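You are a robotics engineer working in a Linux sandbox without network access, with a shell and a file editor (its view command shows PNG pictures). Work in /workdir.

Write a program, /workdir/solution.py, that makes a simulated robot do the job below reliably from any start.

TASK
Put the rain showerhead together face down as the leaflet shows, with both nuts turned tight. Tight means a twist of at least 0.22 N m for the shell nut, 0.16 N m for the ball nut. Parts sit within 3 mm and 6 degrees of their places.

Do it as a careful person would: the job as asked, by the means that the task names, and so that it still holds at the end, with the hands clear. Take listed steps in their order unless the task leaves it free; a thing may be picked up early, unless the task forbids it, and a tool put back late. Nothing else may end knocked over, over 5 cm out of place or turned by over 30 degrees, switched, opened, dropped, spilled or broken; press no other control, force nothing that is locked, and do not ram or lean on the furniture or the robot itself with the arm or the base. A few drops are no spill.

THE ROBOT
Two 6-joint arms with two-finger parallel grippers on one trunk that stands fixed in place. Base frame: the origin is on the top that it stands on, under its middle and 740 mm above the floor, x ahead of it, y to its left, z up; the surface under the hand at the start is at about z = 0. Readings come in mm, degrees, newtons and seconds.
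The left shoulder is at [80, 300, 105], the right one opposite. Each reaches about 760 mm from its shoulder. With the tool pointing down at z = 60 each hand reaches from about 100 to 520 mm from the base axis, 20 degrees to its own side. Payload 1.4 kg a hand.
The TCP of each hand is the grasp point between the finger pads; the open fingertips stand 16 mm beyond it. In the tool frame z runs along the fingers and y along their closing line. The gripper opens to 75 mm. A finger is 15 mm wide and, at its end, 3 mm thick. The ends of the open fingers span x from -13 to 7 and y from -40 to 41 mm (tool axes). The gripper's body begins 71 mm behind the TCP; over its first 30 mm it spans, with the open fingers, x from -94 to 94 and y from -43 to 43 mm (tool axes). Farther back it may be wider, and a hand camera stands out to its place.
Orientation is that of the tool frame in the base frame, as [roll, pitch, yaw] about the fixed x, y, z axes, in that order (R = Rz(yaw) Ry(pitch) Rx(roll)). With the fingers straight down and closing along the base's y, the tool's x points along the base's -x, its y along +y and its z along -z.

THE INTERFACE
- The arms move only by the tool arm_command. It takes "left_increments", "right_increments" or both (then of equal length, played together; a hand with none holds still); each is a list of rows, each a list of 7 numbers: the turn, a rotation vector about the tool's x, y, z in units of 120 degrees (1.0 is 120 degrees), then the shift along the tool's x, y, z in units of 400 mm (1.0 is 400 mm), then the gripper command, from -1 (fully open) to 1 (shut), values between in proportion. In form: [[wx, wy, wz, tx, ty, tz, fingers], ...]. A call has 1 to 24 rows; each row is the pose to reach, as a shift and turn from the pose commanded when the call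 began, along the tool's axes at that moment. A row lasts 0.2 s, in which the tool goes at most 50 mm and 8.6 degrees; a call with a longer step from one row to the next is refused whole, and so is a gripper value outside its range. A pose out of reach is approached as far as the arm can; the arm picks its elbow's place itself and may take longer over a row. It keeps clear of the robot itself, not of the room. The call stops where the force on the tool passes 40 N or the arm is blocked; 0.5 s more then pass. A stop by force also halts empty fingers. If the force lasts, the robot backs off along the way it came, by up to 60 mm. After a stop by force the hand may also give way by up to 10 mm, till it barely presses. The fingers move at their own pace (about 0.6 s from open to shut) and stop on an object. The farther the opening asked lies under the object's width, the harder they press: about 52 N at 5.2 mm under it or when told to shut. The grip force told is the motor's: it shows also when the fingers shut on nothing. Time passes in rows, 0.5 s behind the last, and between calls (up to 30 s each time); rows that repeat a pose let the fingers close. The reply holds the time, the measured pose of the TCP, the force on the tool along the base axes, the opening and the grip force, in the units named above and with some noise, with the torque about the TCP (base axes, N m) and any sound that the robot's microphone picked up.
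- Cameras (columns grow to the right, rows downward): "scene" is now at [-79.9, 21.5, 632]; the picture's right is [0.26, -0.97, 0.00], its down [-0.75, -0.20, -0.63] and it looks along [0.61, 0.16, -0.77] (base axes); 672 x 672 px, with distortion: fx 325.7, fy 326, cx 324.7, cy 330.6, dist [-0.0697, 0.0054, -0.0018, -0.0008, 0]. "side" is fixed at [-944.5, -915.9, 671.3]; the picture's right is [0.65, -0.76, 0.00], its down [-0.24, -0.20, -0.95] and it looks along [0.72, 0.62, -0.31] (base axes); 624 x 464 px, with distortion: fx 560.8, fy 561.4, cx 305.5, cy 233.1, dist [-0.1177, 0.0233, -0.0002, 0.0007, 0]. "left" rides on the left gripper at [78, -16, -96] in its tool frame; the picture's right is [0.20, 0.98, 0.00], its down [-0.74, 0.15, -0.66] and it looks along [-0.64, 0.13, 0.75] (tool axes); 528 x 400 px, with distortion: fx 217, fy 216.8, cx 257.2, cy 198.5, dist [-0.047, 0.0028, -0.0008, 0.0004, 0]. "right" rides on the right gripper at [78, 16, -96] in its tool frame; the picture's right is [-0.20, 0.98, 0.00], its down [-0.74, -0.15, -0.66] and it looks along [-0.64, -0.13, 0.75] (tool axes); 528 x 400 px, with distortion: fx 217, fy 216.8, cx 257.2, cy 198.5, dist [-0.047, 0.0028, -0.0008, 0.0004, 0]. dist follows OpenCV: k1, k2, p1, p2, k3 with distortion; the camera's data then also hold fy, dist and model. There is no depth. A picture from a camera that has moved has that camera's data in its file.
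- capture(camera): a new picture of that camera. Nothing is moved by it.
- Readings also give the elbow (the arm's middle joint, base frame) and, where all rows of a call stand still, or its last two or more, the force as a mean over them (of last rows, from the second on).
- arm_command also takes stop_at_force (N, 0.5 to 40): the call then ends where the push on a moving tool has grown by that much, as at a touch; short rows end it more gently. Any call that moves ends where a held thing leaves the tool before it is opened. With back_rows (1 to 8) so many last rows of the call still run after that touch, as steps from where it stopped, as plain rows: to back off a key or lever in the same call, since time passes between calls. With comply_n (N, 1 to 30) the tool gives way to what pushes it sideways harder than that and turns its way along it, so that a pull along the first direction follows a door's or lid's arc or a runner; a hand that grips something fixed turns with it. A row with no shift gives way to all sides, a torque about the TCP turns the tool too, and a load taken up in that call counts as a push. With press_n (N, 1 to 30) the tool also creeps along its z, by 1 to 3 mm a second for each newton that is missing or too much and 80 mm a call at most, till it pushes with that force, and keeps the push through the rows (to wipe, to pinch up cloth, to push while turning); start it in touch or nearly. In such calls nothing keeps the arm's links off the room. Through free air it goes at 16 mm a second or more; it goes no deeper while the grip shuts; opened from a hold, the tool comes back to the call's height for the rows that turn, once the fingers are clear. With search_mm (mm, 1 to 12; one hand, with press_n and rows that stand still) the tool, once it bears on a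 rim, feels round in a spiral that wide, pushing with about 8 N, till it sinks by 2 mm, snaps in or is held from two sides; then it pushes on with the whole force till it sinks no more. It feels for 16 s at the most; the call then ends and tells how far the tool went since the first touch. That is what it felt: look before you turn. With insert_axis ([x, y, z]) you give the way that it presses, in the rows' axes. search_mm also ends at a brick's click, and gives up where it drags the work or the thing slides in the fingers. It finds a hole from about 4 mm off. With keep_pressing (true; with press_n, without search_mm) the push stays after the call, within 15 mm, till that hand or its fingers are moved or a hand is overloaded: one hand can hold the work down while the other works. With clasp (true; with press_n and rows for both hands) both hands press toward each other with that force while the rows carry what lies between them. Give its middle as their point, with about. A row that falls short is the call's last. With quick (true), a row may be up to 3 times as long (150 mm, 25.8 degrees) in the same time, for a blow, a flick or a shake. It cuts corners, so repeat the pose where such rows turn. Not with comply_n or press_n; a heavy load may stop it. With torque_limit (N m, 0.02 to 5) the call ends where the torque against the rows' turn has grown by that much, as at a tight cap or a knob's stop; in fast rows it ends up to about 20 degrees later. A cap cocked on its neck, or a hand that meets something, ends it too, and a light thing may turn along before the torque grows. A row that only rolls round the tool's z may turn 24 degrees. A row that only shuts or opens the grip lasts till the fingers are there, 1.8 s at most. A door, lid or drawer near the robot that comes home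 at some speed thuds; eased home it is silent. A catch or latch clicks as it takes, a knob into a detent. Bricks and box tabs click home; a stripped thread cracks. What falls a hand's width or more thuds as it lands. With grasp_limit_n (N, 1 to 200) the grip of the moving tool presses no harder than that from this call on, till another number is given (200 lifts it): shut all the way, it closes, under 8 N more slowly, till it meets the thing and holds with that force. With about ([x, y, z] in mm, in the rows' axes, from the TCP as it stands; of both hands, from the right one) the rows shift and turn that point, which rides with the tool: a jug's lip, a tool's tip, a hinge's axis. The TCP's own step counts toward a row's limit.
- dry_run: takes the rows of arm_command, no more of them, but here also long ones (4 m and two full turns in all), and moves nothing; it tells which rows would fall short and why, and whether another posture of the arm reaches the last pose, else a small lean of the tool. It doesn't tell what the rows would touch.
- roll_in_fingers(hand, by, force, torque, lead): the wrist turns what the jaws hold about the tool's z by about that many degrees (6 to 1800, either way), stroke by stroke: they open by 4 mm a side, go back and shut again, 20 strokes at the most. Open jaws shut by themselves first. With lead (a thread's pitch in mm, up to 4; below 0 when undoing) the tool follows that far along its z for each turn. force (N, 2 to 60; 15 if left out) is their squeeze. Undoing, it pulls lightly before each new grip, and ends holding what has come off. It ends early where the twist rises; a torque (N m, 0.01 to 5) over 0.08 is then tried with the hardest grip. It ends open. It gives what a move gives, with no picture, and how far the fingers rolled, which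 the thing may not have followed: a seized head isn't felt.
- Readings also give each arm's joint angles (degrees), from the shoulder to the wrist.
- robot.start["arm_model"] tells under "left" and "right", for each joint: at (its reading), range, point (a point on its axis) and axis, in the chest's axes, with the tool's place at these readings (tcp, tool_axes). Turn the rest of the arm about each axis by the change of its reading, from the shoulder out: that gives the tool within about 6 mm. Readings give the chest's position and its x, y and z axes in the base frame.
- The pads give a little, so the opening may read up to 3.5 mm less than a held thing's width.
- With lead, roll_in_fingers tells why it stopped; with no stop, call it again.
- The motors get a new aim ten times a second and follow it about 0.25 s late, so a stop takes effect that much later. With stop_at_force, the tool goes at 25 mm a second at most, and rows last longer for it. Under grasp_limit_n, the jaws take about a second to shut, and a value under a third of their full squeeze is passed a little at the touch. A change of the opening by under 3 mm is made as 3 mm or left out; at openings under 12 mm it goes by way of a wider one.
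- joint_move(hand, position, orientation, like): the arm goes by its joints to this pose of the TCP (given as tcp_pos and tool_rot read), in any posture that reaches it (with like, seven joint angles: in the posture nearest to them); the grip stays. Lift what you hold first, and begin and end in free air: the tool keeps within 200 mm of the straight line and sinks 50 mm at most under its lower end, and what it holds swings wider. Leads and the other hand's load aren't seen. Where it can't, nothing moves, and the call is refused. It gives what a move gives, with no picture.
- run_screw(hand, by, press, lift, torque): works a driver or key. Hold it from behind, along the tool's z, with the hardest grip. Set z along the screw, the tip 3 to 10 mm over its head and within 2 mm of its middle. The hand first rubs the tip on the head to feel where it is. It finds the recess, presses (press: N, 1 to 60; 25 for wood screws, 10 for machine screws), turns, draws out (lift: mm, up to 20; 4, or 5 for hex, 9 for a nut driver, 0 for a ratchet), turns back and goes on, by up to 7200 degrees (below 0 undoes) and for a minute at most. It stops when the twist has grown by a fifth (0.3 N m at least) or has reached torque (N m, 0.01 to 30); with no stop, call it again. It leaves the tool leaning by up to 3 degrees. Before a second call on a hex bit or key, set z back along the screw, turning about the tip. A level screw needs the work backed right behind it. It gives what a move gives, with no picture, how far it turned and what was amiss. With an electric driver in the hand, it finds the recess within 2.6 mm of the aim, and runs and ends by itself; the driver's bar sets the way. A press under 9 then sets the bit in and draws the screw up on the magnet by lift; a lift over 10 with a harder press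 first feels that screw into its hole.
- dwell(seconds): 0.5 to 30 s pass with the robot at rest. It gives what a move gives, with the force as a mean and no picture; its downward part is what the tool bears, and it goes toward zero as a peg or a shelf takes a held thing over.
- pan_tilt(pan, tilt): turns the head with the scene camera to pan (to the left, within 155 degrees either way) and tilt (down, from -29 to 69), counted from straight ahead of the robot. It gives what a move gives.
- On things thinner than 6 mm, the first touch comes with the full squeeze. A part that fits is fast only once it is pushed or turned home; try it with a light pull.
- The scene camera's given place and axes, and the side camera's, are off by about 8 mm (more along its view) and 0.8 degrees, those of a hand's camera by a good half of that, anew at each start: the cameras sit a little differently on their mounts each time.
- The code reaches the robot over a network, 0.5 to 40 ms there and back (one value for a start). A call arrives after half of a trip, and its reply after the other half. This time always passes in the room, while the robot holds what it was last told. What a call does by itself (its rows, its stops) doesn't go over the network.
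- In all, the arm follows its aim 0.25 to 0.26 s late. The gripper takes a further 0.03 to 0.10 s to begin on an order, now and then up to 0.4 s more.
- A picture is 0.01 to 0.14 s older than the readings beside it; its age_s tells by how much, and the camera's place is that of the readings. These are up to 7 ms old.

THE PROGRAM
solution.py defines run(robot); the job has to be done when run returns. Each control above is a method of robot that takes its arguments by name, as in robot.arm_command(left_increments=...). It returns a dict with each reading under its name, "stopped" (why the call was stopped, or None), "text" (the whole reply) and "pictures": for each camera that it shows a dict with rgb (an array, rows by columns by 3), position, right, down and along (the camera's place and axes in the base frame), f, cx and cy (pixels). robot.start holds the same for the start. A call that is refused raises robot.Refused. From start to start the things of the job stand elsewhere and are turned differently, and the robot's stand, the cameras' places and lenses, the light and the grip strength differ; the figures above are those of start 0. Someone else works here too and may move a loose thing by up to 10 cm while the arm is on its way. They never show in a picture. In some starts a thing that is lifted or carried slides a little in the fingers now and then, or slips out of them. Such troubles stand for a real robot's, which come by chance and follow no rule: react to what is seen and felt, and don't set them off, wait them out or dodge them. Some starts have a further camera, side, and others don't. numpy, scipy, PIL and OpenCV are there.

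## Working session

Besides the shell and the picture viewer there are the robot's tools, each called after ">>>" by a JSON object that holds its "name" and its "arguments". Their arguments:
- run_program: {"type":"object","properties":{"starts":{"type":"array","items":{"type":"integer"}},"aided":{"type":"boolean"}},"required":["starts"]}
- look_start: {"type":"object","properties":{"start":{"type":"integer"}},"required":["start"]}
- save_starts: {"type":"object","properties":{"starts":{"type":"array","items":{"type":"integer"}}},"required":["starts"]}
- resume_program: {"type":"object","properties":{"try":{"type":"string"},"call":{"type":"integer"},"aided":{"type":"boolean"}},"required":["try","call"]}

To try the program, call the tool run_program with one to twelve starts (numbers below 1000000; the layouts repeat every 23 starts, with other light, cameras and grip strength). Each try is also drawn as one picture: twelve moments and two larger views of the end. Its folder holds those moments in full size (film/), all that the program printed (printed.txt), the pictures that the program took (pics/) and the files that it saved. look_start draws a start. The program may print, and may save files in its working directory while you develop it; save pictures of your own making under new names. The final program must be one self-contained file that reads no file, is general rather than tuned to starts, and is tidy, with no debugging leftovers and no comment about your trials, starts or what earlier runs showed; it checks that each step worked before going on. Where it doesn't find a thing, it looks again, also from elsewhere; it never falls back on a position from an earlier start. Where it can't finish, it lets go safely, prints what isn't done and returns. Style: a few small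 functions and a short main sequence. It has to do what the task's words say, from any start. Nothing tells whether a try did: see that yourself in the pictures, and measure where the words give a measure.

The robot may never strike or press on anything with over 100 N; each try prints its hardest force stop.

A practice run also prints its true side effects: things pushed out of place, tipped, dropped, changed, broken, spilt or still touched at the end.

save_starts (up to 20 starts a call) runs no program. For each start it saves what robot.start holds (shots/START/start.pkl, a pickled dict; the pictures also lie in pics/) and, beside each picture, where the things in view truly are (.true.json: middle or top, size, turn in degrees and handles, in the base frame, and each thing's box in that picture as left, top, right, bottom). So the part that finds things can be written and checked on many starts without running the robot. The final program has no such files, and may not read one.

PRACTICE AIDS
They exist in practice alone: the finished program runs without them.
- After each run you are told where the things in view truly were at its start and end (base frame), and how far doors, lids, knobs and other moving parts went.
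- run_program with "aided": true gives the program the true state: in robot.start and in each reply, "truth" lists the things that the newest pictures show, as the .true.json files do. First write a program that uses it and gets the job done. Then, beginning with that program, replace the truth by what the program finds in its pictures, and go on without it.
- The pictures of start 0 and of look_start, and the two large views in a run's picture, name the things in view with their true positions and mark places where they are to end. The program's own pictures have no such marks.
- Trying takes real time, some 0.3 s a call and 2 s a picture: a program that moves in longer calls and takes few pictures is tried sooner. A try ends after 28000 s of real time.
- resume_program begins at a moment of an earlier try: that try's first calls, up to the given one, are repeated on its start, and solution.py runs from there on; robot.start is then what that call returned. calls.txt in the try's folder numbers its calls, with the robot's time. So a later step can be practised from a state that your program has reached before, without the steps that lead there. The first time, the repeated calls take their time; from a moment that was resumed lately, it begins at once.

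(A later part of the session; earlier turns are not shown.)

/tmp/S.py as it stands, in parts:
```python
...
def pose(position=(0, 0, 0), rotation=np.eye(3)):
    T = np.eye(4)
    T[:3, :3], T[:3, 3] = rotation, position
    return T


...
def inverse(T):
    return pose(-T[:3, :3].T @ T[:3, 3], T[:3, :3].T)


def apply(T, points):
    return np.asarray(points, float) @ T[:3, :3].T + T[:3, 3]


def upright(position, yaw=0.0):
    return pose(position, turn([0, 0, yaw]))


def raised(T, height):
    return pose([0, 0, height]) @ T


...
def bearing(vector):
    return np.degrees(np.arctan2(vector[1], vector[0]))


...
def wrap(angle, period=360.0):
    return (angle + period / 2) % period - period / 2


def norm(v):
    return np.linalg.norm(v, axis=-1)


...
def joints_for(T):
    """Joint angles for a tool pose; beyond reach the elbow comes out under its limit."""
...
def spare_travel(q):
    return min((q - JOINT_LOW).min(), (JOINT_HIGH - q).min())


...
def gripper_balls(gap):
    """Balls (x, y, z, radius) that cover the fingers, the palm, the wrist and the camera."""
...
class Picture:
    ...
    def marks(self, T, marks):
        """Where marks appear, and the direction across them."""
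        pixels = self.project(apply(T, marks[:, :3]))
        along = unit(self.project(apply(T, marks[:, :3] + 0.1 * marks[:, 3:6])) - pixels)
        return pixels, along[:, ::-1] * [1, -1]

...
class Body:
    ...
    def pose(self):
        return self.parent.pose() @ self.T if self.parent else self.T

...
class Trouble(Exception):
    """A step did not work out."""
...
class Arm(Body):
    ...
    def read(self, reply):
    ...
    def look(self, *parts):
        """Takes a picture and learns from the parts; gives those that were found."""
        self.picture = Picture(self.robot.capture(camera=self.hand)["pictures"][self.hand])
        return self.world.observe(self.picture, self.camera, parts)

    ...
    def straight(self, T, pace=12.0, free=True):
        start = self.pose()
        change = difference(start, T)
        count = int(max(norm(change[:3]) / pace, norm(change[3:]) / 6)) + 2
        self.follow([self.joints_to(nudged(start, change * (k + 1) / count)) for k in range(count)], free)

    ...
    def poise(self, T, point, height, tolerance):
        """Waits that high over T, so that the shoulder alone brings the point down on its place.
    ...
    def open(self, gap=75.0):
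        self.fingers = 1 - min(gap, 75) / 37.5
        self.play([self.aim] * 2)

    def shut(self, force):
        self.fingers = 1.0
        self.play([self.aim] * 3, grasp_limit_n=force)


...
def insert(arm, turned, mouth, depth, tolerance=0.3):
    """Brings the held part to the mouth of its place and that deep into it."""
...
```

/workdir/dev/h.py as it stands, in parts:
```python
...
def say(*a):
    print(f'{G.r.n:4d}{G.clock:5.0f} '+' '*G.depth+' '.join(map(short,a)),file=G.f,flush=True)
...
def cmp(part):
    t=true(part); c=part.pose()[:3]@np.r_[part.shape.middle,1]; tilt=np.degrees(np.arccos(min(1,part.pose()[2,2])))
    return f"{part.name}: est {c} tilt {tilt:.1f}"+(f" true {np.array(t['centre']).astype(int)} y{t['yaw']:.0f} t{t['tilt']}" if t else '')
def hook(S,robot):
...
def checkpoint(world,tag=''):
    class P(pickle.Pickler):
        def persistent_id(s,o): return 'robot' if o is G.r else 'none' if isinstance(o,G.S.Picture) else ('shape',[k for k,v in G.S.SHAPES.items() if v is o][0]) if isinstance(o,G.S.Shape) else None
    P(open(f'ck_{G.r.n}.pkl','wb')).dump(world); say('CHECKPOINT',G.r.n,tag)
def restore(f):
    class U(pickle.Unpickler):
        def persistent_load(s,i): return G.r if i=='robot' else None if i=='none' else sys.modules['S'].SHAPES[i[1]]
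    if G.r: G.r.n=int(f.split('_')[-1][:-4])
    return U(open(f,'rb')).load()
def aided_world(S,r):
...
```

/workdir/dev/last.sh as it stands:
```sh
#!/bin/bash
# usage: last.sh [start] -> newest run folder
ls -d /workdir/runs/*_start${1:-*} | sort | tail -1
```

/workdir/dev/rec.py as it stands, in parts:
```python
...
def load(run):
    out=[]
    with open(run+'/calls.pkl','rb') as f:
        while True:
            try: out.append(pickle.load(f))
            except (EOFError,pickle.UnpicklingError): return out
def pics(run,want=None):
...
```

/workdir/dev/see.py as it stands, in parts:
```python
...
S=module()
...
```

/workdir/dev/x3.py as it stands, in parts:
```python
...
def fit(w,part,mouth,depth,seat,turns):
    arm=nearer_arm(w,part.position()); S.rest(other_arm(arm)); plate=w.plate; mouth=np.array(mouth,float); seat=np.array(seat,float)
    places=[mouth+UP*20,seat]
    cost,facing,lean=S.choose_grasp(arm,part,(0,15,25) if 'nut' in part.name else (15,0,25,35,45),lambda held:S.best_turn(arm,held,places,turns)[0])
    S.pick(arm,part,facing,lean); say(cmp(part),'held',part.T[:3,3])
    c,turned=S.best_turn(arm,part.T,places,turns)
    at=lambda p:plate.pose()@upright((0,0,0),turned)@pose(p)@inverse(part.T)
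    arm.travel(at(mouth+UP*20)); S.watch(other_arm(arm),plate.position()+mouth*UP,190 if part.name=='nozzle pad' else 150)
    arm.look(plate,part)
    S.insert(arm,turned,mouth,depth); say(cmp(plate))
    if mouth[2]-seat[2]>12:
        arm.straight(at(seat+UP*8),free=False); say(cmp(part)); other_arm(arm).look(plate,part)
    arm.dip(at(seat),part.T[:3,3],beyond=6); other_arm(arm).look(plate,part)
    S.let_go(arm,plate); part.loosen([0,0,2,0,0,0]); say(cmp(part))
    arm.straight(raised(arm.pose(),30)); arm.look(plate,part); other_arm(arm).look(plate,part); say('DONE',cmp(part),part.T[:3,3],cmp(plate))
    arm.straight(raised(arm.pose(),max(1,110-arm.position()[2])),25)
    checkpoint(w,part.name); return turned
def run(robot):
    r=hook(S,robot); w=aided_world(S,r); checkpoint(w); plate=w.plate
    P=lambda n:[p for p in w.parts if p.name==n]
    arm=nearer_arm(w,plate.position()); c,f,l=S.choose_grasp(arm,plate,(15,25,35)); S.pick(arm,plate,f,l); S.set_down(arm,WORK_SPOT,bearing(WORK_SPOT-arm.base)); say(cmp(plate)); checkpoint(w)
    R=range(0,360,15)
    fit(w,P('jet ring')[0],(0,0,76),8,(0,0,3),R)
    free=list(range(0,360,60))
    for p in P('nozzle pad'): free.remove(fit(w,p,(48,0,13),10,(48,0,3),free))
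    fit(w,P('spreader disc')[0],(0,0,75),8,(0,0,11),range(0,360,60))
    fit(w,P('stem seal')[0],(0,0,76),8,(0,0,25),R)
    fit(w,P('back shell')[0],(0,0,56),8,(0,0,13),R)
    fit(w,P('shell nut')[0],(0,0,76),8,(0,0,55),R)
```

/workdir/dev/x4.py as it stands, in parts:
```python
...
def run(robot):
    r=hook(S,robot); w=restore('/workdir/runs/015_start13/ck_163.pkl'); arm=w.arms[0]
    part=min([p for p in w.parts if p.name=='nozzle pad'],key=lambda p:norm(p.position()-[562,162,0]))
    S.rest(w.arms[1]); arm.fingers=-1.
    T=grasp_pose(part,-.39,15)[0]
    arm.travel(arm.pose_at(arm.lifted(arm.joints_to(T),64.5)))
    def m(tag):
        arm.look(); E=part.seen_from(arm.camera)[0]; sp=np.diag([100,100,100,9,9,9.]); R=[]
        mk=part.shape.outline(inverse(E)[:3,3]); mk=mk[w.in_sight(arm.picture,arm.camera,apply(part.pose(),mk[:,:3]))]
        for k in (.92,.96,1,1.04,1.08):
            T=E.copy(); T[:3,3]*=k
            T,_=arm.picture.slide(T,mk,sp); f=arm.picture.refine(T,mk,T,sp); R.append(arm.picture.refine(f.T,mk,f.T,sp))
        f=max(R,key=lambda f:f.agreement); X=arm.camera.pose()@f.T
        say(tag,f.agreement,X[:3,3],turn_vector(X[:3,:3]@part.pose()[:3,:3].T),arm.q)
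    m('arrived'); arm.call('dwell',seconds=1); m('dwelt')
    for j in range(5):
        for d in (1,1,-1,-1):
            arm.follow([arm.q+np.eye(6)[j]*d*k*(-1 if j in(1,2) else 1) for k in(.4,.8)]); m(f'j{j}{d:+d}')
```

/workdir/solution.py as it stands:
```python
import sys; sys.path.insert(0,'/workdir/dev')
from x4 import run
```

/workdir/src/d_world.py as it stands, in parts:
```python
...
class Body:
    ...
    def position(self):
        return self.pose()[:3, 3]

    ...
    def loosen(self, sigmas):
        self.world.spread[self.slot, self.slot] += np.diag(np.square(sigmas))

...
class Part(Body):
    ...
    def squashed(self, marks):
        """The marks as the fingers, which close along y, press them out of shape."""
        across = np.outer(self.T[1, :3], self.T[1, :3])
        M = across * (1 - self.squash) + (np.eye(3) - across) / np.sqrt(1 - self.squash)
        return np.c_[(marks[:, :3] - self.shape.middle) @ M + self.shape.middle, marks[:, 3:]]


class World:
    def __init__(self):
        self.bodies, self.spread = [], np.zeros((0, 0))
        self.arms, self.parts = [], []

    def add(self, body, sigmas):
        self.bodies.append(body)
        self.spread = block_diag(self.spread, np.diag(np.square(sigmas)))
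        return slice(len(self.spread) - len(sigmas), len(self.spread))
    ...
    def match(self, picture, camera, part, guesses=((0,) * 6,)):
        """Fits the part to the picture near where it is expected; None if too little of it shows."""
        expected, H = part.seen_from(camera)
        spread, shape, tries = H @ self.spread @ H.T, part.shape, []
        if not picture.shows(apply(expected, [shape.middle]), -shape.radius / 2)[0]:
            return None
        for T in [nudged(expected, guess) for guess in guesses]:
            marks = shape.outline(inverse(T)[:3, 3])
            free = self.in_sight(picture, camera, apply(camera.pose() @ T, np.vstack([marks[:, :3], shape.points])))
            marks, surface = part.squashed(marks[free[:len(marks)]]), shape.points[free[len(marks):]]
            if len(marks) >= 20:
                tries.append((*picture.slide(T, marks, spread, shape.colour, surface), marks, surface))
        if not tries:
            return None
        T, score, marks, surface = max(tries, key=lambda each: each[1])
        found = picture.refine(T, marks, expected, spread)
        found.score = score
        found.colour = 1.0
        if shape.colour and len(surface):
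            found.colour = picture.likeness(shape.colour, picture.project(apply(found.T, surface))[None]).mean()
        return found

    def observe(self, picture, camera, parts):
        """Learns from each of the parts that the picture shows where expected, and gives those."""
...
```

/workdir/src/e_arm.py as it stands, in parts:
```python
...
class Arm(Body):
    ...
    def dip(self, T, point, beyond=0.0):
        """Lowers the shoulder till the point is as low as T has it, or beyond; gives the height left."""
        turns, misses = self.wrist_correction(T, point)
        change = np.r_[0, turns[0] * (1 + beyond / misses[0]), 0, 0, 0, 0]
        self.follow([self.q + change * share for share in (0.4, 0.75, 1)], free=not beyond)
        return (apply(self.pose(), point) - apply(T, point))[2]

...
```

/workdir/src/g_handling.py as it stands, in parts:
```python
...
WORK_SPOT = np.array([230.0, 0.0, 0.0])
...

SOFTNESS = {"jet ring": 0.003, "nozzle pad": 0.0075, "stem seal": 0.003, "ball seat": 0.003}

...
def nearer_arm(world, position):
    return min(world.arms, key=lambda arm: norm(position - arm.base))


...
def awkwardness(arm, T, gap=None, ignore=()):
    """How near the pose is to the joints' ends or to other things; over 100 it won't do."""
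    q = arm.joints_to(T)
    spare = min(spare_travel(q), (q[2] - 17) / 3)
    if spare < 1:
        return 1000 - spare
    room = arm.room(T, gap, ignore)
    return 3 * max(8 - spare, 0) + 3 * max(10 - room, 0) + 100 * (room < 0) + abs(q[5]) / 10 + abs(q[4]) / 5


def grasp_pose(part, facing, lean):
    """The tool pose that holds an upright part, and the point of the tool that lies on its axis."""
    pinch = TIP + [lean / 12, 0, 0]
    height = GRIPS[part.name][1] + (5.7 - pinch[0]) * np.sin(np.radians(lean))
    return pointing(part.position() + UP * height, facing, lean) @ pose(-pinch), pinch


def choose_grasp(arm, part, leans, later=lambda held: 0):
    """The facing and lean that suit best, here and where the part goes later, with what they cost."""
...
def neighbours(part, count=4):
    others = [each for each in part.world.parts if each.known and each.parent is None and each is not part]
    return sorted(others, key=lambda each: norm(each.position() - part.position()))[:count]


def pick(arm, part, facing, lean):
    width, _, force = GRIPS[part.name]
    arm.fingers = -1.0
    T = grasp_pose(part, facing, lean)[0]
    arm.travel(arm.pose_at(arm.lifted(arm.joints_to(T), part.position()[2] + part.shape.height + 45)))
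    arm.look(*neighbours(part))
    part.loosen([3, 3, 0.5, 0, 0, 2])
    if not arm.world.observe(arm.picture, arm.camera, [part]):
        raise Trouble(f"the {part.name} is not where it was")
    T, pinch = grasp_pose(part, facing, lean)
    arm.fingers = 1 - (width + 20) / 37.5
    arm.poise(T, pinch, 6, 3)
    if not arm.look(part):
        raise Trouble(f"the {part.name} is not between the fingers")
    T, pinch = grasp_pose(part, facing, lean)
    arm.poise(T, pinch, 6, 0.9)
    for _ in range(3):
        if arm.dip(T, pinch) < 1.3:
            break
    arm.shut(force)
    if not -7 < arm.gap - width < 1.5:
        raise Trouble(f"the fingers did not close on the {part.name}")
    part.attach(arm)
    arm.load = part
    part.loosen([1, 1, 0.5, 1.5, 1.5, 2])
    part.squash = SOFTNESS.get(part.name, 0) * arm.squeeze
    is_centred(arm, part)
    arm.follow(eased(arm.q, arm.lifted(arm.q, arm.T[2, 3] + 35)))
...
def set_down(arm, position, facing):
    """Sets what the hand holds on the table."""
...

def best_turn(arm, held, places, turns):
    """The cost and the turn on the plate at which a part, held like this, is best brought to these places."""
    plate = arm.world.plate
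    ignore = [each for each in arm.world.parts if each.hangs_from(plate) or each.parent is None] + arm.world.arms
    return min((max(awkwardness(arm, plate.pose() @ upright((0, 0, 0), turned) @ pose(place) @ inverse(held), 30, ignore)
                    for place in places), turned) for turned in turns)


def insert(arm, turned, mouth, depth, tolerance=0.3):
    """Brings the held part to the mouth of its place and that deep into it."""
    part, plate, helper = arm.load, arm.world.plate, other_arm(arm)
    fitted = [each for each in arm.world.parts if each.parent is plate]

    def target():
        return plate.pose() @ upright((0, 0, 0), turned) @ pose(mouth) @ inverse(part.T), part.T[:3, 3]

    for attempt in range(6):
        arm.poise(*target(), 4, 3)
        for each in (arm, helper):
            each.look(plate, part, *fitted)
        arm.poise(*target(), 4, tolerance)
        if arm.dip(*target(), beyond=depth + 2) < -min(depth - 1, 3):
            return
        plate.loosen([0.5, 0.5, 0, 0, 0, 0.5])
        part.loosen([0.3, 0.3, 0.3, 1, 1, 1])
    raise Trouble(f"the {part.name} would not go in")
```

```bash
cd /workdir && ls runs | tail -2; cat $(dev/last.sh)/trace.txt | cut -c1-200
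```

```text
015_start13
016_start13
 164  231 travel R [ 249.28 -316.56  140.  ] = None [1] [-2.11 -0.49  0.07]
 165  235 travel L [560.48 161.31  55.49] = None [1] [-1.13 -0.25 -1.67]
 166  235 arrived 0.93 [569.36 166.    -0.6 ] [-0.2  -0.16  0.22] [-16.97  56.97  34.14  70.33  -6.18  -9.27]
 168  236 dwelt 0.94 [569.47 165.98  -0.64] [-0.07 -0.23  0.32] [-16.9   57.03  34.03  70.39  -6.15  -9.48]
 170  238 j0+1 0.92 [569.09 164.8    0.47] [-0.44  0.03 -0.11] [-15.78  57.04  33.79  70.6   -6.05  -9.47]
 172  239 j0+1 0.92 [569.82 166.27  -0.08] [-0.28 -0.19  0.13] [-15.06  56.99  33.71  70.55  -6.17  -9.44]
 174  241 j0-1 0.93 [569.53 164.57   0.22] [-0.15 -0.11  0.13] [-15.86  57.06  33.16  70.82  -6.14  -9.52]
 176  242 j0-1 0.91 [569.04 164.96  -0.23] [-0.44 -0.04 -0.08] [-16.57  56.86  33.54  70.65  -6.14  -9.53]
 178  244 j1+1 0.93 [569.09 164.98  -0.16] [-0.17 -0.09  0.1 ] [-16.59  56.07  33.45  70.83  -6.2   -9.6 ]
 180  245 j1+1 0.92 [568.81 164.99   0.06] [-0.21 -0.11  0.13] [-16.61  55.05  33.74  70.65  -6.29  -9.66]
 182  247 j1-1 0.92 [568.75 164.9   -0.46] [-0.17 -0.04  0.1 ] [-16.61  55.69  34.11  70.45  -6.22  -9.62]
 184  248 j1-1 0.94 [569.04 164.86  -0.93] [-0.28 -0.13  0.09] [-16.54  56.26  34.31  70.27  -6.1   -9.58]
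 186  250 j2+1 0.89 [569.46 164.95   0.25] [-0.28 -0.21  0.1 ] [-16.46  56.37  33.03  70.51  -6.12  -9.45]
 188  251 j2+1 0.93 [569.93 165.04   0.53] [-0.22  0.04 -0.01] [-16.35  56.47  31.75  70.8   -6.17  -9.39]
 190  252 j2-1 0.92 [569.17 165.06  -0.44] [-0.31  0.15  0.05] [-16.32  56.24  32.34  70.51  -6.08  -9.46]
 192  254 j2-1 0.93 [569.25 165.15  -0.53] [-0.33 -0.06  0.14] [-16.33  56.25  33.15  70.32  -6.08  -9.5 ]
 194  255 j3+1 0.90 [569.98 165.32   0.04] [-0.06 -0.16  0.22] [-16.31  56.58  31.94  72.42  -6.14  -9.47]
 196  257 j3+1 0.92 [569.67 165.36  -0.77] [-0.16 -0.09  0.12] [-16.32  56.22  32.5   72.42  -6.11  -9.48]
 198  258 j3-1 0.92 [569.77 165.42  -1.02] [-0.17 -0.2   0.18] [-16.27  56.1   32.89  71.53  -6.09  -9.4 ]
 200  260 j3-1 0.93 [569.26 165.32  -0.22] [-0.21  0.04  0.08] [-16.35  56.23  33.2   69.79  -6.17  -9.49]
 202  261 j4+1 0.92 [569.26 165.4    0.08] [-0.22 -0.12  0.31] [-16.39  56.45  32.83  69.94  -5.58  -9.53]
 204  263 j4+1 0.89 [569.34 165.2   -0.45] [-0.34 -0.06  0.07] [-16.42  56.25  33.23  69.64  -4.96  -9.45]
 206  264 j4-1 0.92 [569.08 165.55  -0.63] [-0.21 -0.07  0.27] [-16.45  56.21  33.83  69.63  -5.73  -9.61]
 208  266 j4-1 0.91 [568.81 165.45   0.38] [-0.26 -0.1   0.24] [-16.46  56.35  33.87  69.94  -6.25  -9.65]
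```

```bash
cd /workdir && python - <<'E'
import sys; sys.path.insert(0,'/workdir/dev')
from see import *
np.set_printoptions(precision=2)
def TT(r,h): return S.pose(r[h+'_tcp_pos']-S.BASES[h],S.Rotation.from_euler('xyz',r[h+'_tool_rot'],degrees=True).as_matrix())
for run,ns in(('015',(79,81,164,165,167,168)),('016',(165,167,187))):
  for e in load(f'/workdir/runs/{run}_start13'):
    if e['n'] in ns and e['name'] in('arm_command','dwell'):
        r=e['data']['reply']; print(e['n'],r['left_joint angles'],S.joints_for(TT(r,'left')),r['left_tcp_pos'],r['left_elbow'],r['chest position'],r['left_wrist_force'],r['left_moment'])
P=pics('/workdir/runs/015_start13',lambda n,*a:n in(166,169)); ims=[cv2.resize(p['pic']['rgb'][::-1,::-1,::-1],None,fx=1.5,fy=1.5) for p in P if 'rgb' in p['pic']]
cv2.imwrite('m1.png',np.hstack(ims))
for p in P[-2:]: print(p['pic']['position'],[ (t['name'],t['centre'],t.get('box')) for t in p['truth']])
E
```

```text
79 [43.8, -4.8, 0.0, 122.3, 42.2, 93.0, -3.1] [-43.86  -4.79 122.3   42.3   -3.08   3.05] [273.0, 111.0, 67.8] [58.0, 300.8, 368.0] [0.0, -0.1, 104.8] [-2.0, 5.6, -1.6] [0.05, 0.1, -0.06]
81 [43.6, -2.6, 0.0, 127.5, 34.9, 93.1, -2.6] [-43.62  -2.69 127.49  34.83  -3.14   2.61] [274.2, 111.2, 37.9] [66.0, 295.1, 369.1] [0.0, -0.1, 104.8] [-0.1, -1.6, 2.0] [0.05, 0.04, -0.09]
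164 [28.2, -43.6, 0.0, 146.7, 47.0, 63.4, -51.3] [-28.37 -43.69 146.67  46.91  26.41  51.16] [202.6, 173.8, 79.4] [-83.0, 377.1, 296.1] [0.0, -0.1, 104.8] [2.7, -2.5, 2.7] [0.07, 0.1, 0.13]
165 [17.0, 57.1, 0.0, 33.8, 70.5, 96.0, 9.4] [-17.01  56.93  34.11  70.29  -6.04  -9.39] [563.2, 156.9, 63.2] [291.0, 229.0, 248.1] [0.0, -0.1, 104.8] [-11.9, 3.7, -3.4] [-0.04, -0.06, -0.1]
167 [16.4, 55.1, 0.0, 43.3, 61.8, 96.9, 10.0] [-16.43  55.13  43.4   61.76  -6.87 -10.01] [569.9, 162.5, 38.4] [287.2, 233.2, 256.0] [0.0, -0.1, 104.8] [13.2, -4.9, 1.1] [-0.08, 0.07, 0.07]
168 [16.5, 55.0, 0.0, 42.3, 62.6, 96.9, 9.3] [-16.5   55.11  42.15  62.76  -6.82  -9.22] [570.2, 162.2, 44.2] [287.2, 233.2, 256.0] [0.0, -0.1, 104.8] [4.3, -1.8, 0.0] [0.0, 0.07, 0.08]
165 [17.0, 57.1, 0.0, 34.0, 70.4, 96.2, 9.3] [-16.97  56.97  34.14  70.33  -6.18  -9.27] [563.1, 157.8, 62.7] [291.1, 229.0, 248.8] [0.0, -0.1, 104.8] [-12.9, 5.1, -3.5] [-0.01, -0.1, -0.04]
167 [16.9, 57.1, 0.0, 34.0, 70.4, 96.2, 9.6] [-16.9   57.03  34.03  70.39  -6.15  -9.48] [563.3, 158.2, 62.7] [291.1, 230.2, 249.1] [0.0, -0.1, 104.8] [-11.6, 2.9, -2.9] [-0.01, -0.04, -0.1]
187 [16.4, 56.3, 0.0, 32.1, 70.5, 96.2, 9.4] [-16.35  56.47  31.75  70.8   -6.17  -9.39] [570.2, 161.5, 78.7] [289.9, 231.9, 251.9] [0.0, -0.1, 104.8] [-5.9, 1.9, -2.2] [0.0, -0.02, 0.03]
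[455.1 150.9 126.7] [('face plate', [228.0, -1.0, 38.0], None), ('nozzle pad', [208.0, 45.0, 13.0], None), ('nozzle pad', [178.0, 4.0, 13.0], None), ('nozzle pad', [197.0, -40.0, 13.0], None), ('nozzle pad', [562.0, 162.0, 10.0], None), ('nozzle pad', [393.0, -59.0, 10.0], None), ('nozzle pad', [522.0, -162.0, 10.0], None), ('jet ring', [228.0, -1.0, 7.0], None), ('spreader disc', [204.0, 500.0, 7.0], None), ('stem seal', [201.0, 232.0, 4.0], None), ('back shell', [553.0, 727.0, 17.0], None), ('flow limiter', [373.0, -234.0, 6.0], None), ('ball seat', [120.0, 149.0, 5.0], None), ('ball joint', [408.0, 361.0, 20.0], None), ('inlet strainer', [548.0, 304.0, 8.0], None), ('shell nut', [227.0, 347.0, 5.0], None)]
[460.2 154.7 105. ] [('face plate', [228.0, -1.0, 38.0], None), ('nozzle pad', [208.0, 45.0, 13.0], None), ('nozzle pad', [178.0, 4.0, 13.0], None), ('nozzle pad', [197.0, -40.0, 13.0], None), ('nozzle pad', [562.0, 162.0, 10.0], None), ('nozzle pad', [393.0, -59.0, 10.0], None), ('nozzle pad', [522.0, -162.0, 10.0], None), ('jet ring', [228.0, -1.0, 7.0], None), ('spreader disc', [204.0, 500.0, 7.0], None), ('stem seal', [201.0, 232.0, 4.0], None), ('back shell', [553.0, 727.0, 17.0], None), ('flow limiter', [373.0, -234.0, 6.0], None), ('ball seat', [120.0, 149.0, 5.0], None), ('ball joint', [408.0, 361.0, 20.0], None), ('inlet strainer', [548.0, 304.0, 8.0], None), ('shell nut', [227.0, 347.0, 5.0], None)]
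```

View /workdir/m1.png

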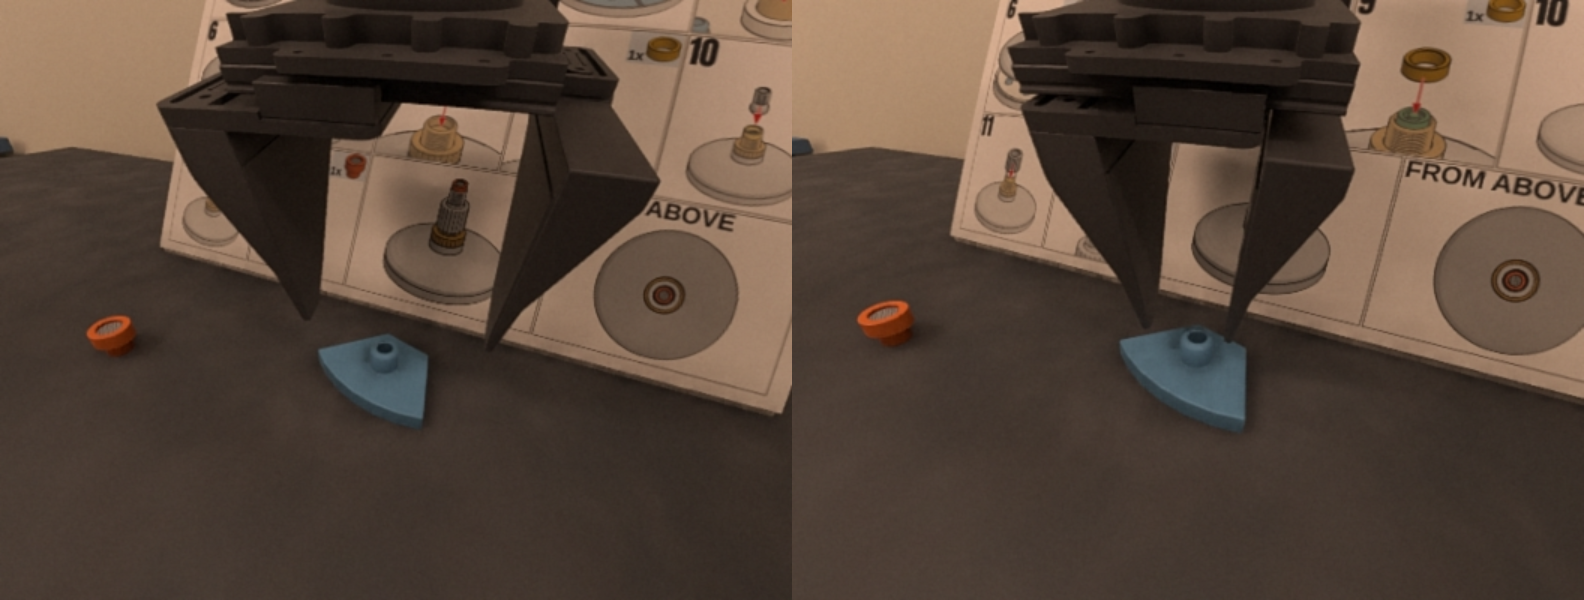

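```bash
cd /workdir && python - <<'E'
s=open('dev/x4.py').read()
s=s[:s.index("    m('arrived')")]+'''    m('arrived'); arm.open(32); m('gap32'); arm.open(75); m('gap75')
    for k in range(3): arm.straight(raised(arm.pose(),-7)); m('down')
    arm.open(32); m('gap32')
    for k in range(4): arm.straight(raised(arm.pose(),7)); m('up')
    for k in range(3): arm.straight(pose([-25,0,0])@arm.pose()); m('back')
'''
open('dev/x4.py','w').write(s)
E
```

```text
(no output)
```

>>> {"name": "resume_program", "arguments": {"try": "015_start13", "call": 163, "aided": true}}

```text
start 13: the program ran to its end; ended at 259 s after 29 calls; force stops 0; side effects: none; picture: runs/017_start13/film.png
truly, at the start (base frame, mm): face plate middle [418.0, 245.0, 38.0], turned -14.0 degrees; nozzle pad middle [269.0, 127.0, 10.0], turned 145.0 degrees; nozzle pad middle [332.0, -129.0, 10.0], turned 88.0 degrees; nozzle pad middle [211.0, -151.0, 10.0], turned -127.0 degrees; nozzle pad middle [562.0, 162.0, 10.0], turned 153.0 degrees; nozzle pad middle [393.0, -59.0, 10.0], turned -95.0 degrees; nozzle pad middle [522.0, -162.0, 10.0], turned 8.0 degrees; jet ring middle [492.0, -71.0, 4.0], turned 59.0 degrees; spreader disc middle [204.0, 500.0, 7.0], turned 125.0 degrees; stem seal middle [201.0, 232.0, 4.0], turned 120.0 degrees; back shell middle [553.0, 727.0, 17.0], turned 141.0 degrees; flow limiter middle [373.0, -234.0, 6.0], turned -136.0 degrees; ball seat middle [120.0, 149.0, 5.0], turned -25.0 degrees; ball joint middle [408.0, 361.0, 20.0], turned 119.0 degrees; inlet strainer middle [548.0, 304.0, 8.0], turned -42.0 degrees; shell nut middle [227.0, 347.0, 5.0], turned 40.0 degrees
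truly, at the end (base frame, mm): face plate middle [228.0, -1.0, 38.0], turned -67.0 degrees; nozzle pad middle [208.0, 45.0, 13.0], turned 114.0 degrees; nozzle pad middle [178.0, 4.0, 13.0], turned 174.0 degrees; nozzle pad middle [197.0, -40.0, 13.0], turned -126.0 degrees; nozzle pad middle [562.0, 162.0, 10.0], turned 153.0 degrees; nozzle pad middle [393.0, -59.0, 10.0], turned -95.0 degrees; nozzle pad middle [522.0, -162.0, 10.0], turned 8.0 degrees; jet ring middle [228.0, -1.0, 7.0], turned 87.0 degrees; spreader disc middle [204.0, 500.0, 7.0], turned 125.0 degrees; stem seal middle [201.0, 232.0, 4.0], turned 120.0 degrees; back shell middle [553.0, 727.0, 17.0], turned 141.0 degrees; flow limiter middle [373.0, -234.0, 6.0], turned -136.0 degrees; ball seat middle [120.0, 149.0, 5.0], turned -25.0 degrees; ball joint middle [408.0, 361.0, 20.0], turned 119.0 degrees; inlet strainer middle [548.0, 304.0, 8.0], turned -42.0 degrees; shell nut middle [227.0, 347.0, 5.0], turned 40.0 degrees
```

```bash
cd /workdir && cat $(dev/last.sh)/trace.txt | cut -c1-200
```

```text
 164  231 travel R [ 249.28 -316.56  140.  ] = None [1] [-2.11 -0.49  0.07]
 165  234 travel L [560.48 161.31  55.49] = None [1] [-1.12 -0.07 -1.41]
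 166  234 arrived 0.93 [568.56 165.58  -0.56] [-0.28 -0.07  0.14] [-16.91  56.2   35.57  69.38  -6.14  -9.58]
 168  238 gap32 0.90 [569.   165.22  -0.75] [-0.21 -0.21  0.28] [-16.98  56.92  34.03  70.35  -6.37  -9.75]
 170  240 gap75 0.93 [569.08 165.25  -0.85] [-0.15 -0.22  0.32] [-16.98  56.92  34.03  70.35  -6.37  -9.75]
 172  241 down 0.94 [567.63 164.93   0.43] [-0.17 -0.1   0.25] [-17.21  56.79  36.56  68.35  -6.31  -9.79]
 174  242 down 0.90 [566.41 164.13  -0.73] [-0.16 -0.29  0.43] [-17.44  56.24  39.39  65.98  -6.4  -10.01]
 176  244 down 0.92 [564.55 163.26  -0.77] [-0.16  0.4   0.09] [-17.56  55.91  41.86  63.96  -6.42 -10.13]
 178  248 gap32 0.90 [564.58 163.24  -0.58] [-0.14 -0.31  0.32] [-17.55  55.29  43.09  62.94  -6.39 -10.1 ]
 180  249 up 0.88 [565.71 162.98  -1.51] [-0.13  0.07  0.14] [-17.46  56.13  39.89  65.38  -6.32  -9.93]
 182  250 up 0.91 [566.79 162.93  -0.92] [-0.28  0.07  0.01] [-17.32  56.65  37.06  67.48  -6.3   -9.77]
 184  252 up 0.93 [568.06 163.08  -0.87] [-0.11 -0.15  0.21] [-17.19  56.85  35.05  69.08  -6.3   -9.64]
 186  253 up 0.93 [570.5  164.18  -0.16] [-0.12 -0.07  0.13] [-16.98  58.4   30.06  72.1   -6.32  -9.51]
 188  255 back 0.90 [563.14 160.64  -0.45] [-0.35  0.18 -0.28] [-17.99  47.03  51.31  62.21  -6.52 -10.56]
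 190  257 back 0.91 [564.01 160.31  -1.36] [-0.3  -0.79  0.46] [-18.77  39.3   64.82  56.25  -6.48 -11.18]
 192  259 back 0.87 [564.84 161.11  -1.97] [ 0.87 -0.55  1.65] [-19.85  32.98  75.1   52.22  -6.92 -12.28]
```

```bash
cd /workdir && python - <<'E'
import sys; sys.path.insert(0,'/workdir/dev')
from see import *
np.set_printoptions(precision=2)
for e in load(f'/workdir/runs/017_start13'):
    if e['name'] in('arm_command','dwell'):
        r=e['data']['reply']; print(e['n'],r['left_joint angles'],r['left_tcp_pos'],r['left_tool_rot'],r['left_elbow'],r['left_wrist_force'],r['left_moment'])
a=cv2.imread(sorted(glob.glob('runs/016_start13/film/*'))[-1]); print(a.shape)
cv2.imwrite('m1.png',cv2.resize(a[40:240,80:330],None,fx=4,fy=4,interpolation=cv2.INTER_CUBIC))
E
```

```text
164 [28.2, -43.6, 0.0, 146.7, 47.0, 63.4, -51.3] [202.6, 173.8, 79.4] [169.1, 37.9, 89.5] [-83.0, 377.0, 296.1] [1.2, -1.6, 2.4] [0.1, 0.06, 0.12]
165 [16.9, 56.3, 0.0, 35.4, 69.5, 96.2, 9.6] [563.1, 158.0, 63.0] [177.2, 19.6, 173.2] [289.1, 230.0, 251.8] [-14.0, 5.5, -3.8] [-0.02, -0.1, -0.04]
167 [17.0, 57.0, 0.0, 33.9, 70.4, 96.4, 9.7] [563.5, 157.8, 63.7] [177.0, 19.5, 173.3] [291.1, 229.9, 249.0] [3.2, -1.7, 2.7] [0.03, 0.07, -0.03]
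169 [17.0, 57.0, 0.0, 33.9, 70.4, 96.4, 9.7] [563.5, 157.8, 63.7] [177.0, 19.5, 173.3] [291.1, 229.9, 249.0] [3.0, -2.2, 2.4] [0.0, 0.08, -0.04]
171 [17.2, 56.8, 0.0, 36.5, 68.4, 96.4, 9.9] [563.0, 155.6, 53.6] [177.0, 19.1, 173.1] [290.0, 229.1, 249.9] [13.3, -6.3, 1.7] [0.01, 0.06, 0.04]
173 [17.5, 56.2, 0.0, 39.5, 66.0, 96.4, 10.0] [563.0, 153.5, 45.8] [177.0, 19.2, 173.1] [288.1, 227.9, 252.1] [12.6, -4.1, 3.0] [-0.01, 0.05, 0.03]
175 [17.6, 55.8, 0.0, 42.0, 63.9, 96.4, 10.1] [562.5, 152.4, 37.7] [177.0, 19.1, 173.1] [287.1, 228.0, 253.0] [13.2, -3.4, 1.7] [-0.03, 0.06, 0.02]
177 [17.6, 55.3, 0.0, 43.1, 62.9, 96.4, 10.1] [562.9, 152.3, 37.6] [177.1, 19.5, 173.1] [286.0, 228.0, 254.9] [12.9, -5.5, 1.8] [0.03, 0.08, 0.02]
179 [17.4, 56.1, 0.0, 39.9, 65.4, 96.3, 9.9] [563.7, 152.8, 44.7] [177.1, 19.4, 173.0] [288.0, 227.8, 252.0] [-14.0, 4.5, -2.6] [0.02, -0.06, 0.01]
181 [17.3, 56.8, 0.0, 36.7, 67.6, 96.3, 9.8] [564.7, 154.0, 52.9] [177.1, 19.6, 173.0] [289.9, 228.2, 250.2] [-13.7, 4.7, -3.1] [-0.02, -0.08, -0.03]
183 [17.2, 57.0, 0.0, 34.8, 69.3, 96.3, 9.7] [564.9, 155.2, 60.1] [177.1, 19.8, 173.0] [290.8, 229.1, 248.9] [-13.4, 4.5, -3.6] [0.0, -0.04, -0.01]
185 [16.9, 58.3, 0.0, 30.2, 72.0, 96.3, 9.4] [567.4, 156.7, 69.0] [177.1, 20.2, 173.1] [293.9, 229.0, 243.8] [-12.8, 4.7, -2.5] [0.02, -0.03, -0.03]
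187 [18.0, 47.0, 0.0, 51.3, 62.3, 96.6, 10.6] [542.2, 154.8, 67.9] [177.3, 20.3, 173.2] [262.9, 234.1, 285.1] [11.6, -3.2, 2.3] [0.0, 0.09, -0.06]
189 [18.8, 39.4, 0.0, 64.7, 56.4, 96.5, 11.2] [517.3, 155.5, 67.0] [177.6, 20.5, 173.1] [236.9, 239.9, 309.0] [11.0, -2.3, 1.9] [0.09, 0.05, -0.05]
191 [19.8, 33.0, 0.0, 75.1, 52.2, 96.9, 12.3] [492.3, 155.4, 66.8] [177.6, 20.7, 173.2] [213.9, 243.8, 327.2] [9.3, -1.8, 2.4] [0.03, 0.08, -0.1]
(400, 640, 3)
```

View /workdir/m1.png

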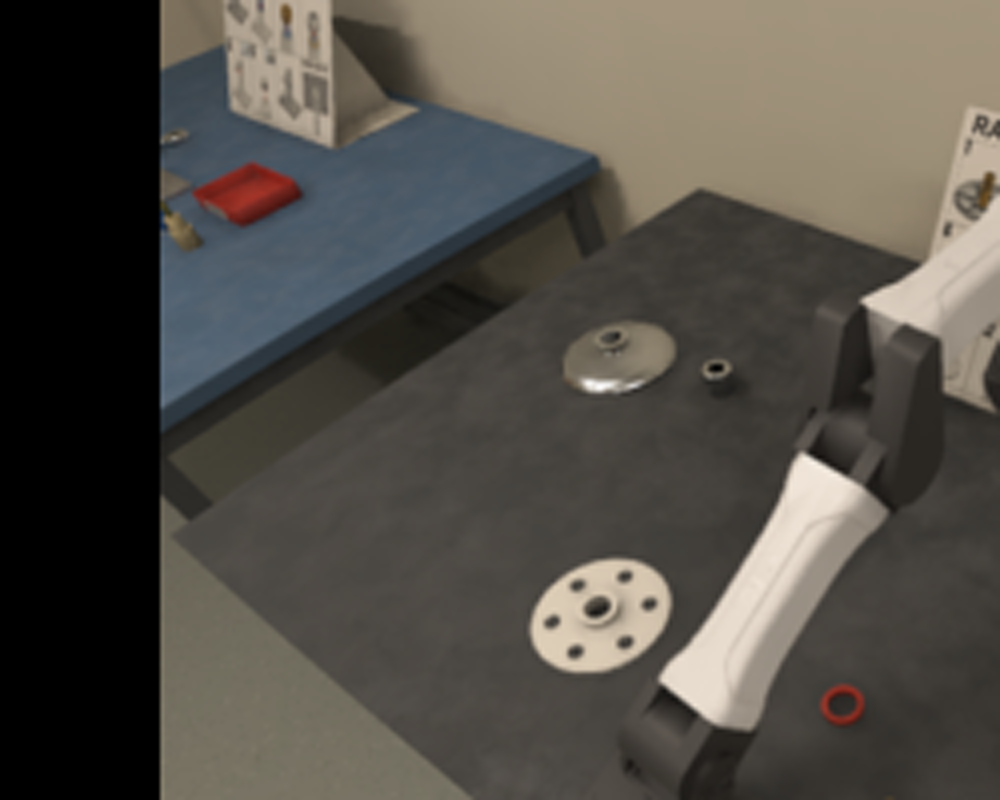

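```bash
cd /workdir
python - <<'E'
s=open('src/d_world.py').read()
old=s[s.index("        across = np.outer("):s.index("class World")]
s=s.replace(old,'''        across = self.T[1, :3]
        return marks - np.outer((marks[:, :3] - self.shape.middle) @ across * self.squash, np.r_[across, 0, 0, 0, 0])


''')
s=s.replace("""        found.score = score
""","""        found.score = score
        depth = np.r_[inverse(found.T)[:3, 3] * (0.002 + part.squash / 5), 0, 0, 0]
        blur = np.eye(6) + found.information @ np.outer(depth, depth)
        found.information, found.tug = np.linalg.solve(blur, found.information), np.linalg.solve(blur, found.tug)
""")
open('src/d_world.py','w').write(s)
s=open('src/g_handling.py').read()
s=s.replace('"nozzle pad": 0.0075','"nozzle pad": 0.009').replace("spare = min(spare_travel(q), (q[2] - 17) / 3)","spare = min(spare_travel(q), (q[2] - 15) / 5)")
old=s[s.index("    arm.look(*neighbours(part))"):s.index("    arm.shut(force)")]
s=s.replace(old,'''    arm.look(*neighbours(part) * int(arm.q[2] > 55))
    arm.fingers = 1 - (width + 20) / 37.5
    for tolerance in (3, 1):
        part.loosen([3, 3, 0.5, 0, 0, 1])
        if not arm.world.observe(arm.picture, arm.camera, [part]):
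            raise Trouble(f"the {part.name} is not where it was")
        T, pinch = grasp_pose(part, facing, lean)
        arm.poise(T, pinch, 6, tolerance)
        if tolerance > 1:
            arm.look()
    for _ in range(3):
        if arm.dip(raised(T, -0.7), pinch) < 2.2:
            break
''')
open('src/g_handling.py','w').write(s)
s=open('dev/x3.py').read()
s=s[:s.index("def run(")]+'''def run(robot):
    r=hook(S,robot); ck=open('/workdir/dev/ck.txt').read().strip()
    w=restore(ck) if ck else aided_world(S,r); plate=w.plate
    P=lambda n:[p for p in w.parts if p.name==n and p.parent is not plate]
    if not ck: arm=nearer_arm(w,plate.position()); c,f,l=S.choose_grasp(arm,plate,(15,25,35)); S.pick(arm,plate,f,l); S.set_down(arm,WORK_SPOT,bearing(WORK_SPOT-arm.base)); say(cmp(plate)); checkpoint(w)
    R=range(0,360,15)
    for p in P('jet ring'): fit(w,p,(0,0,76),8,(0,0,3),R)
    free=[a for a in range(0,360,60) if not any(p.name=='nozzle pad' and p.parent is plate and abs(wrap(bearing(p.T[:3,3])-a))<20 for p in w.parts)]
    for p in P('nozzle pad'): free.remove(fit(w,p,(48,0,9),4,(48,0,3),free))
    for p in P('spreader disc'): fit(w,p,(0,0,75),8,(0,0,11),range(0,360,60))
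    for p in P('stem seal'): fit(w,p,(0,0,76),8,(0,0,25),R)
    for p in P('back shell'): fit(w,p,(0,0,56),8,(0,0,13),R)
    for p in P('shell nut'): fit(w,p,(0,0,76),8,(0,0,55),R)
'''
s=s.replace("else (15,0,25,35,45)","else (15,0,25,35,45,55)")
open('dev/x3.py','w').write(s)
E
echo /workdir/runs/015_start13/ck_163.pkl > dev/ck.txt
echo "import sys; sys.path.insert(0,'/workdir/dev')
from x3 import run" > solution.py
```

```text
(no output)
```

>>> {"name": "resume_program", "arguments": {"try": "015_start13", "call": 163, "aided": true}}

```text
start 13: the program crashed; ended at 341 s after 80 calls; force stops 0; side effects: rain pad3 is still touched; rain face is still touched; picture: runs/018_start13/film.png
truly, at the start (base frame, mm): face plate middle [418.0, 245.0, 38.0], turned -14.0 degrees; nozzle pad middle [269.0, 127.0, 10.0], turned 145.0 degrees; nozzle pad middle [332.0, -129.0, 10.0], turned 88.0 degrees; nozzle pad middle [211.0, -151.0, 10.0], turned -127.0 degrees; nozzle pad middle [562.0, 162.0, 10.0], turned 153.0 degrees; nozzle pad middle [393.0, -59.0, 10.0], turned -95.0 degrees; nozzle pad middle [522.0, -162.0, 10.0], turned 8.0 degrees; jet ring middle [492.0, -71.0, 4.0], turned 59.0 degrees; spreader disc middle [204.0, 500.0, 7.0], turned 125.0 degrees; stem seal middle [201.0, 232.0, 4.0], turned 120.0 degrees; back shell middle [553.0, 727.0, 17.0], turned 141.0 degrees; flow limiter middle [373.0, -234.0, 6.0], turned -136.0 degrees; ball seat middle [120.0, 149.0, 5.0], turned -25.0 degrees; ball joint middle [408.0, 361.0, 20.0], turned 119.0 degrees; inlet strainer middle [548.0, 304.0, 8.0], turned -42.0 degrees; shell nut middle [227.0, 347.0, 5.0], turned 40.0 degrees
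truly, at the end (base frame, mm): face plate middle [226.0, -17.0, 38.0], turned -69.0 degrees; nozzle pad middle [207.0, 29.0, 13.0], turned 112.0 degrees; nozzle pad middle [176.0, -11.0, 13.0], turned 172.0 degrees; nozzle pad middle [194.0, -56.0, 13.0], turned -128.0 degrees; nozzle pad middle [257.0, 23.0, 20.0], turned 54.0 degrees; nozzle pad middle [393.0, -59.0, 10.0], turned -95.0 degrees; nozzle pad middle [522.0, -162.0, 10.0], turned 8.0 degrees; jet ring middle [226.0, -17.0, 7.0], turned 85.0 degrees; spreader disc middle [204.0, 500.0, 7.0], turned 125.0 degrees; stem seal middle [201.0, 232.0, 4.0], turned 120.0 degrees; back shell middle [553.0, 727.0, 17.0], turned 141.0 degrees; flow limiter middle [373.0, -234.0, 6.0], turned -136.0 degrees; ball seat middle [120.0, 149.0, 5.0], turned -25.0 degrees; ball joint middle [408.0, 361.0, 20.0], turned 119.0 degrees; inlet strainer middle [548.0, 304.0, 8.0], turned -42.0 degrees; shell nut middle [227.0, 347.0, 5.0], turned 40.0 degrees
Traceback (most recent call last):
  File "/workdir/dev/x3.py", line 28, in run
    for p in P('nozzle pad'): free.remove(fit(w,p,(48,0,9),4,(48,0,3),free))
                                          ~~~^^^^^^^^^^^^^^^^^^^^^^^^^^^^^^
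  File "/workdir/dev/x3.py", line 12, in fit
    S.insert(arm,turned,mouth,depth); say(cmp(plate))
    ~~~~~~~~^^^^^^^^^^^^^^^^^^^^^^^^
  File "/workdir/dev/h.py", line 30, in w
    try: r=fn(*a,**k)
           ~~^^^^^^^^
  File "/workdir/runs/018_start13/S.py", line 1001, in insert
    raise Trouble(f"the {part.name} would not go in")
S.Trouble: the nozzle pad would not go in
```

```bash
cd /workdir && cat $(dev/last.sh)/trace.txt | grep -v -e travel | cut -c1-190; head -3 $(dev/last.sh)/calls.txt;  tail -1 $(dev/last.sh)/calls.txt
```

```text
 164  231 choose_grasp L nozzle_pad (15,0,25,35,45) . = (15.39,-0.39,15) [0]
 164  231 >pick L nozzle_pad -0.39 15
 166  235  look L nopad:0.92/6
 168  238  poise L [566.  165.9  27.4] [ 1.2  0.  16. ] 6 3 = None [2] [7.2 0.1 0.4]
 169  238  look L nopad:0.89/7
 170  240  poise L [562.2 160.8  26.8] [ 1.2  0.  16. ] 6 1 = None [1] [4.  0.9 0.8]
 171  241  dip L [562.2 160.8  26.1] [ 1.2  0.  16. ] = -1.24 [1] [-1.4  1.5  0.7] [-4.5  1.7 -0.1] 
 172  244  shut L 6 = None [1] 12.20 6.40
 174  245  look L nopad:0.90/2
 174  245 nozzle pad: est [566.6 163.7  33.3] tilt 0.4 true [560 163  33] y153 t0 held [ 6.2 -0.1 25.3]
 177  252 look L faplat:0.83/4 nopad:0.84/1
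 177  252 >insert L 120 [48.  0.  9.] 4
 181  258  poise L [256.9  38.2  35.2] [ 6.1 -0.1 25.4] 4 3 = None [4] [ 6.2 -1.8  1.6]
 182  258  look L faplat:0.76/4 nopad:0.89/2 nopad:0.70/3 nopad:0.76/4 nopad:0.92/3 jering:0.68/10
 183  258  look R faplat:0.57/4 nopad:0.86/1 nopad:0.67/6 nopad:0.95/3/c0.8 jering:0.72/6
 191  271  poise L [256.9  37.   34. ] [ 7.  -0.3 24. ] 4 0.30 = None [8] [ 6.4 -0.6  0. ]
 192  272  dip L [256.9  37.   34. ] [ 7.  -0.3 24. ] 6 = 4.64 [1] [ 4.9 -0.8 -1.3] [-4.5  8.7 10.6] nozzle pad: est [256.   36.4  23.4] tilt 0.8 true [258  38  23] y54 t0
 192  272  poise L [256.9  37.   34. ] [ 7.  -0.3 24. ] 4 3 = None [0] [ 4.9 -0.8 -1.3]
 193  272  look L faplat:0.72/25 nopad:0.57/11 nopad:0.70/2 nopad:0.79/3 nopad:0.90/2 jering:0.69/5
 194  272  look R faplat:0.49/2 nopad:0.75/0 nopad:0.73/2 nopad:0.90/3 jering:0.65/12
 202  286  poise L [256.6  34.6  34.2] [ 7.7  0.2 23.9] 4 0.30 = None [8] [ 4.4  1.2 -0.8]
 203  288  dip L [256.6  34.6  34.2] [ 7.7  0.2 23.9] 6 = 0.49 [1] [ 0.2  2.8 -1.8] [-3.3  7.7  7. ] nozzle pad: est [256.8  31.9  19.3] tilt 1.4 true [258  32  19] y54 t3
 204  289  poise L [256.6  34.6  34.2] [ 7.7  0.2 23.9] 4 3 = None [1] [2.9 1.6 0.1]
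 205  289  look L #faplat:0.77/28 nopad:0.72/4 nopad:0.68/16 nopad:0.83/1 nopad:0.89/1 jering:0.62/3
 206  289  look R faplat:0.54/1 nopad:0.87/2 nopad:0.69/2 nopad:0.92/7 jering:0.69/11
 214  303  poise L [257.8  31.8  34.1] [ 7.7 -0.1 23.9] 4 0.30 = None [8] [ 2.1  0.8 -0.9]
 215  304  dip L [257.8  31.8  34.1] [ 7.7 -0.1 23.9] 6 = 0.34 [1] [ 0.2  1.5 -1.8] [-2.4  5.8  5.9] nozzle pad: est [256.7  30.1  19.1] tilt 0.5 true [258  29  19] y54 t3
 217  307  poise L [257.8  31.8  34.1] [ 7.7 -0.1 23.9] 4 3 = None [2] [ 2.3  1.3 -0.3]
 218  307  look L #faplat:0.76/26 nopad:0.75/2 nopad:0.67/10 nopad:0.83/1 nopad:0.92/1 jering:0.63/3
 219  307  look R faplat:0.56/5 nopad:0.81/4 nopad:0.72/8 nopad:0.90/13 jering:0.64/3
 225  317  poise L [258.   28.   33.7] [ 8.2 -0.1 23.3] 4 0.30 = None [6] [ 4.1 -0.  -0. ]
 226  318  dip L [258.   28.   33.7] [ 8.2 -0.1 23.3] 6 = 1.98 [1] [ 2.1 -0.4 -0.4] [-3.8  7.8  6.4] nozzle pad: est [257.4  28.7  20.7] tilt 0.0 true [258  27  20] y53 t4
 226  318  poise L [258.   28.   33.7] [ 8.2 -0.1 23.3] 4 3 = None [0] [ 2.1 -0.4 -0.4]
 227  318  look L faplat:0.76/24 nopad:0.77/4 nopad:0.70/0 nopad:0.83/2 nopad:0.90/1 jering:0.64/3
 228  318  look R faplat:0.50/1 nopad:0.89/2 nopad:0.65/2 nopad:0.92/6/c0.8 jering:0.62/4
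 230  322  poise L [257.8  25.3  33.6] [ 7.6 -0.2 23.4] 4 0.30 = None [2] [ 3.2 -0.2  0.2]
 231  324  dip L [257.8  25.3  33.6] [ 7.6 -0.2 23.4] 6 = 0.61 [1] [ 0.7 -0.6 -0.2] [-2.8  6.7  5.3] nozzle pad: est [257.1  26.6  19.4] tilt 1.6 true [258  25  19] y53 t4
 232  325  poise L [257.8  25.3  33.6] [ 7.6 -0.2 23.4] 4 3 = None [1] [ 4.4 -2.6  1. ]
 233  325  look L faplat:0.77/10 nopad:0.73/4 nopad:0.66/0 nopad:0.85/2 nopad:0.87/1 jering:0.64/3
 234  325  look R faplat:0.52/2 nopad:0.83/3 nopad:0.72/1 nopad:0.92/5 jering:0.66/5
 242  339  poise L [257.   23.6  34. ] [ 7.9  0.  23.7] 4 0.30 = None [8] [ 3.9 -0.1  0.7]
 243  341  dip L [257.   23.6  34. ] [ 7.9  0.  23.7] 6 = 1.01 [1] [ 1.1 -0.4  0.1] [-3.2  6.8  6.5] nozzle pad: est [256.6  24.6  19.8] tilt 0.2 true [257  23  20] y54 t5
 243  341 !insert Trouble('the nozzle pad would not go in')
1 0.8 s joint_move
2 3.6 s arm_command
3 3.6 s capture
243 340.6 s arm_command
```

```bash
cd /workdir && python - <<'E'
s=open('src/g_handling.py').read()
old=s[s.index("def best_turn("):s.index("def insert(")]
s=s.replace(old,'''def best_turn(arm, held, places, turns):
    """The cost and the turn on the plate at which a part, held like this, is best brought to these places."""
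    world = arm.world

    def cost(turned, place):
        T = upright((0, 0, 0), turned) @ pose(place) @ inverse(held)
        balls = gripper_balls(25)
        centres = apply(T, balls[:, :3])
        to_stem = (np.maximum(norm(centres[:, :2]) - 13, centres[:, 2] - 76) - balls[:, 3]).min() if place[0] else 99
        return awkwardness(arm, world.plate.pose() @ T, 30, world.parts + world.arms) + 15 * max(5 - to_stem, 0)

    return min((max(cost(turned, place) for place in places), turned) for turned in turns)


''')
open('src/g_handling.py','w').write(s)
E
```

```text
(no output)
```

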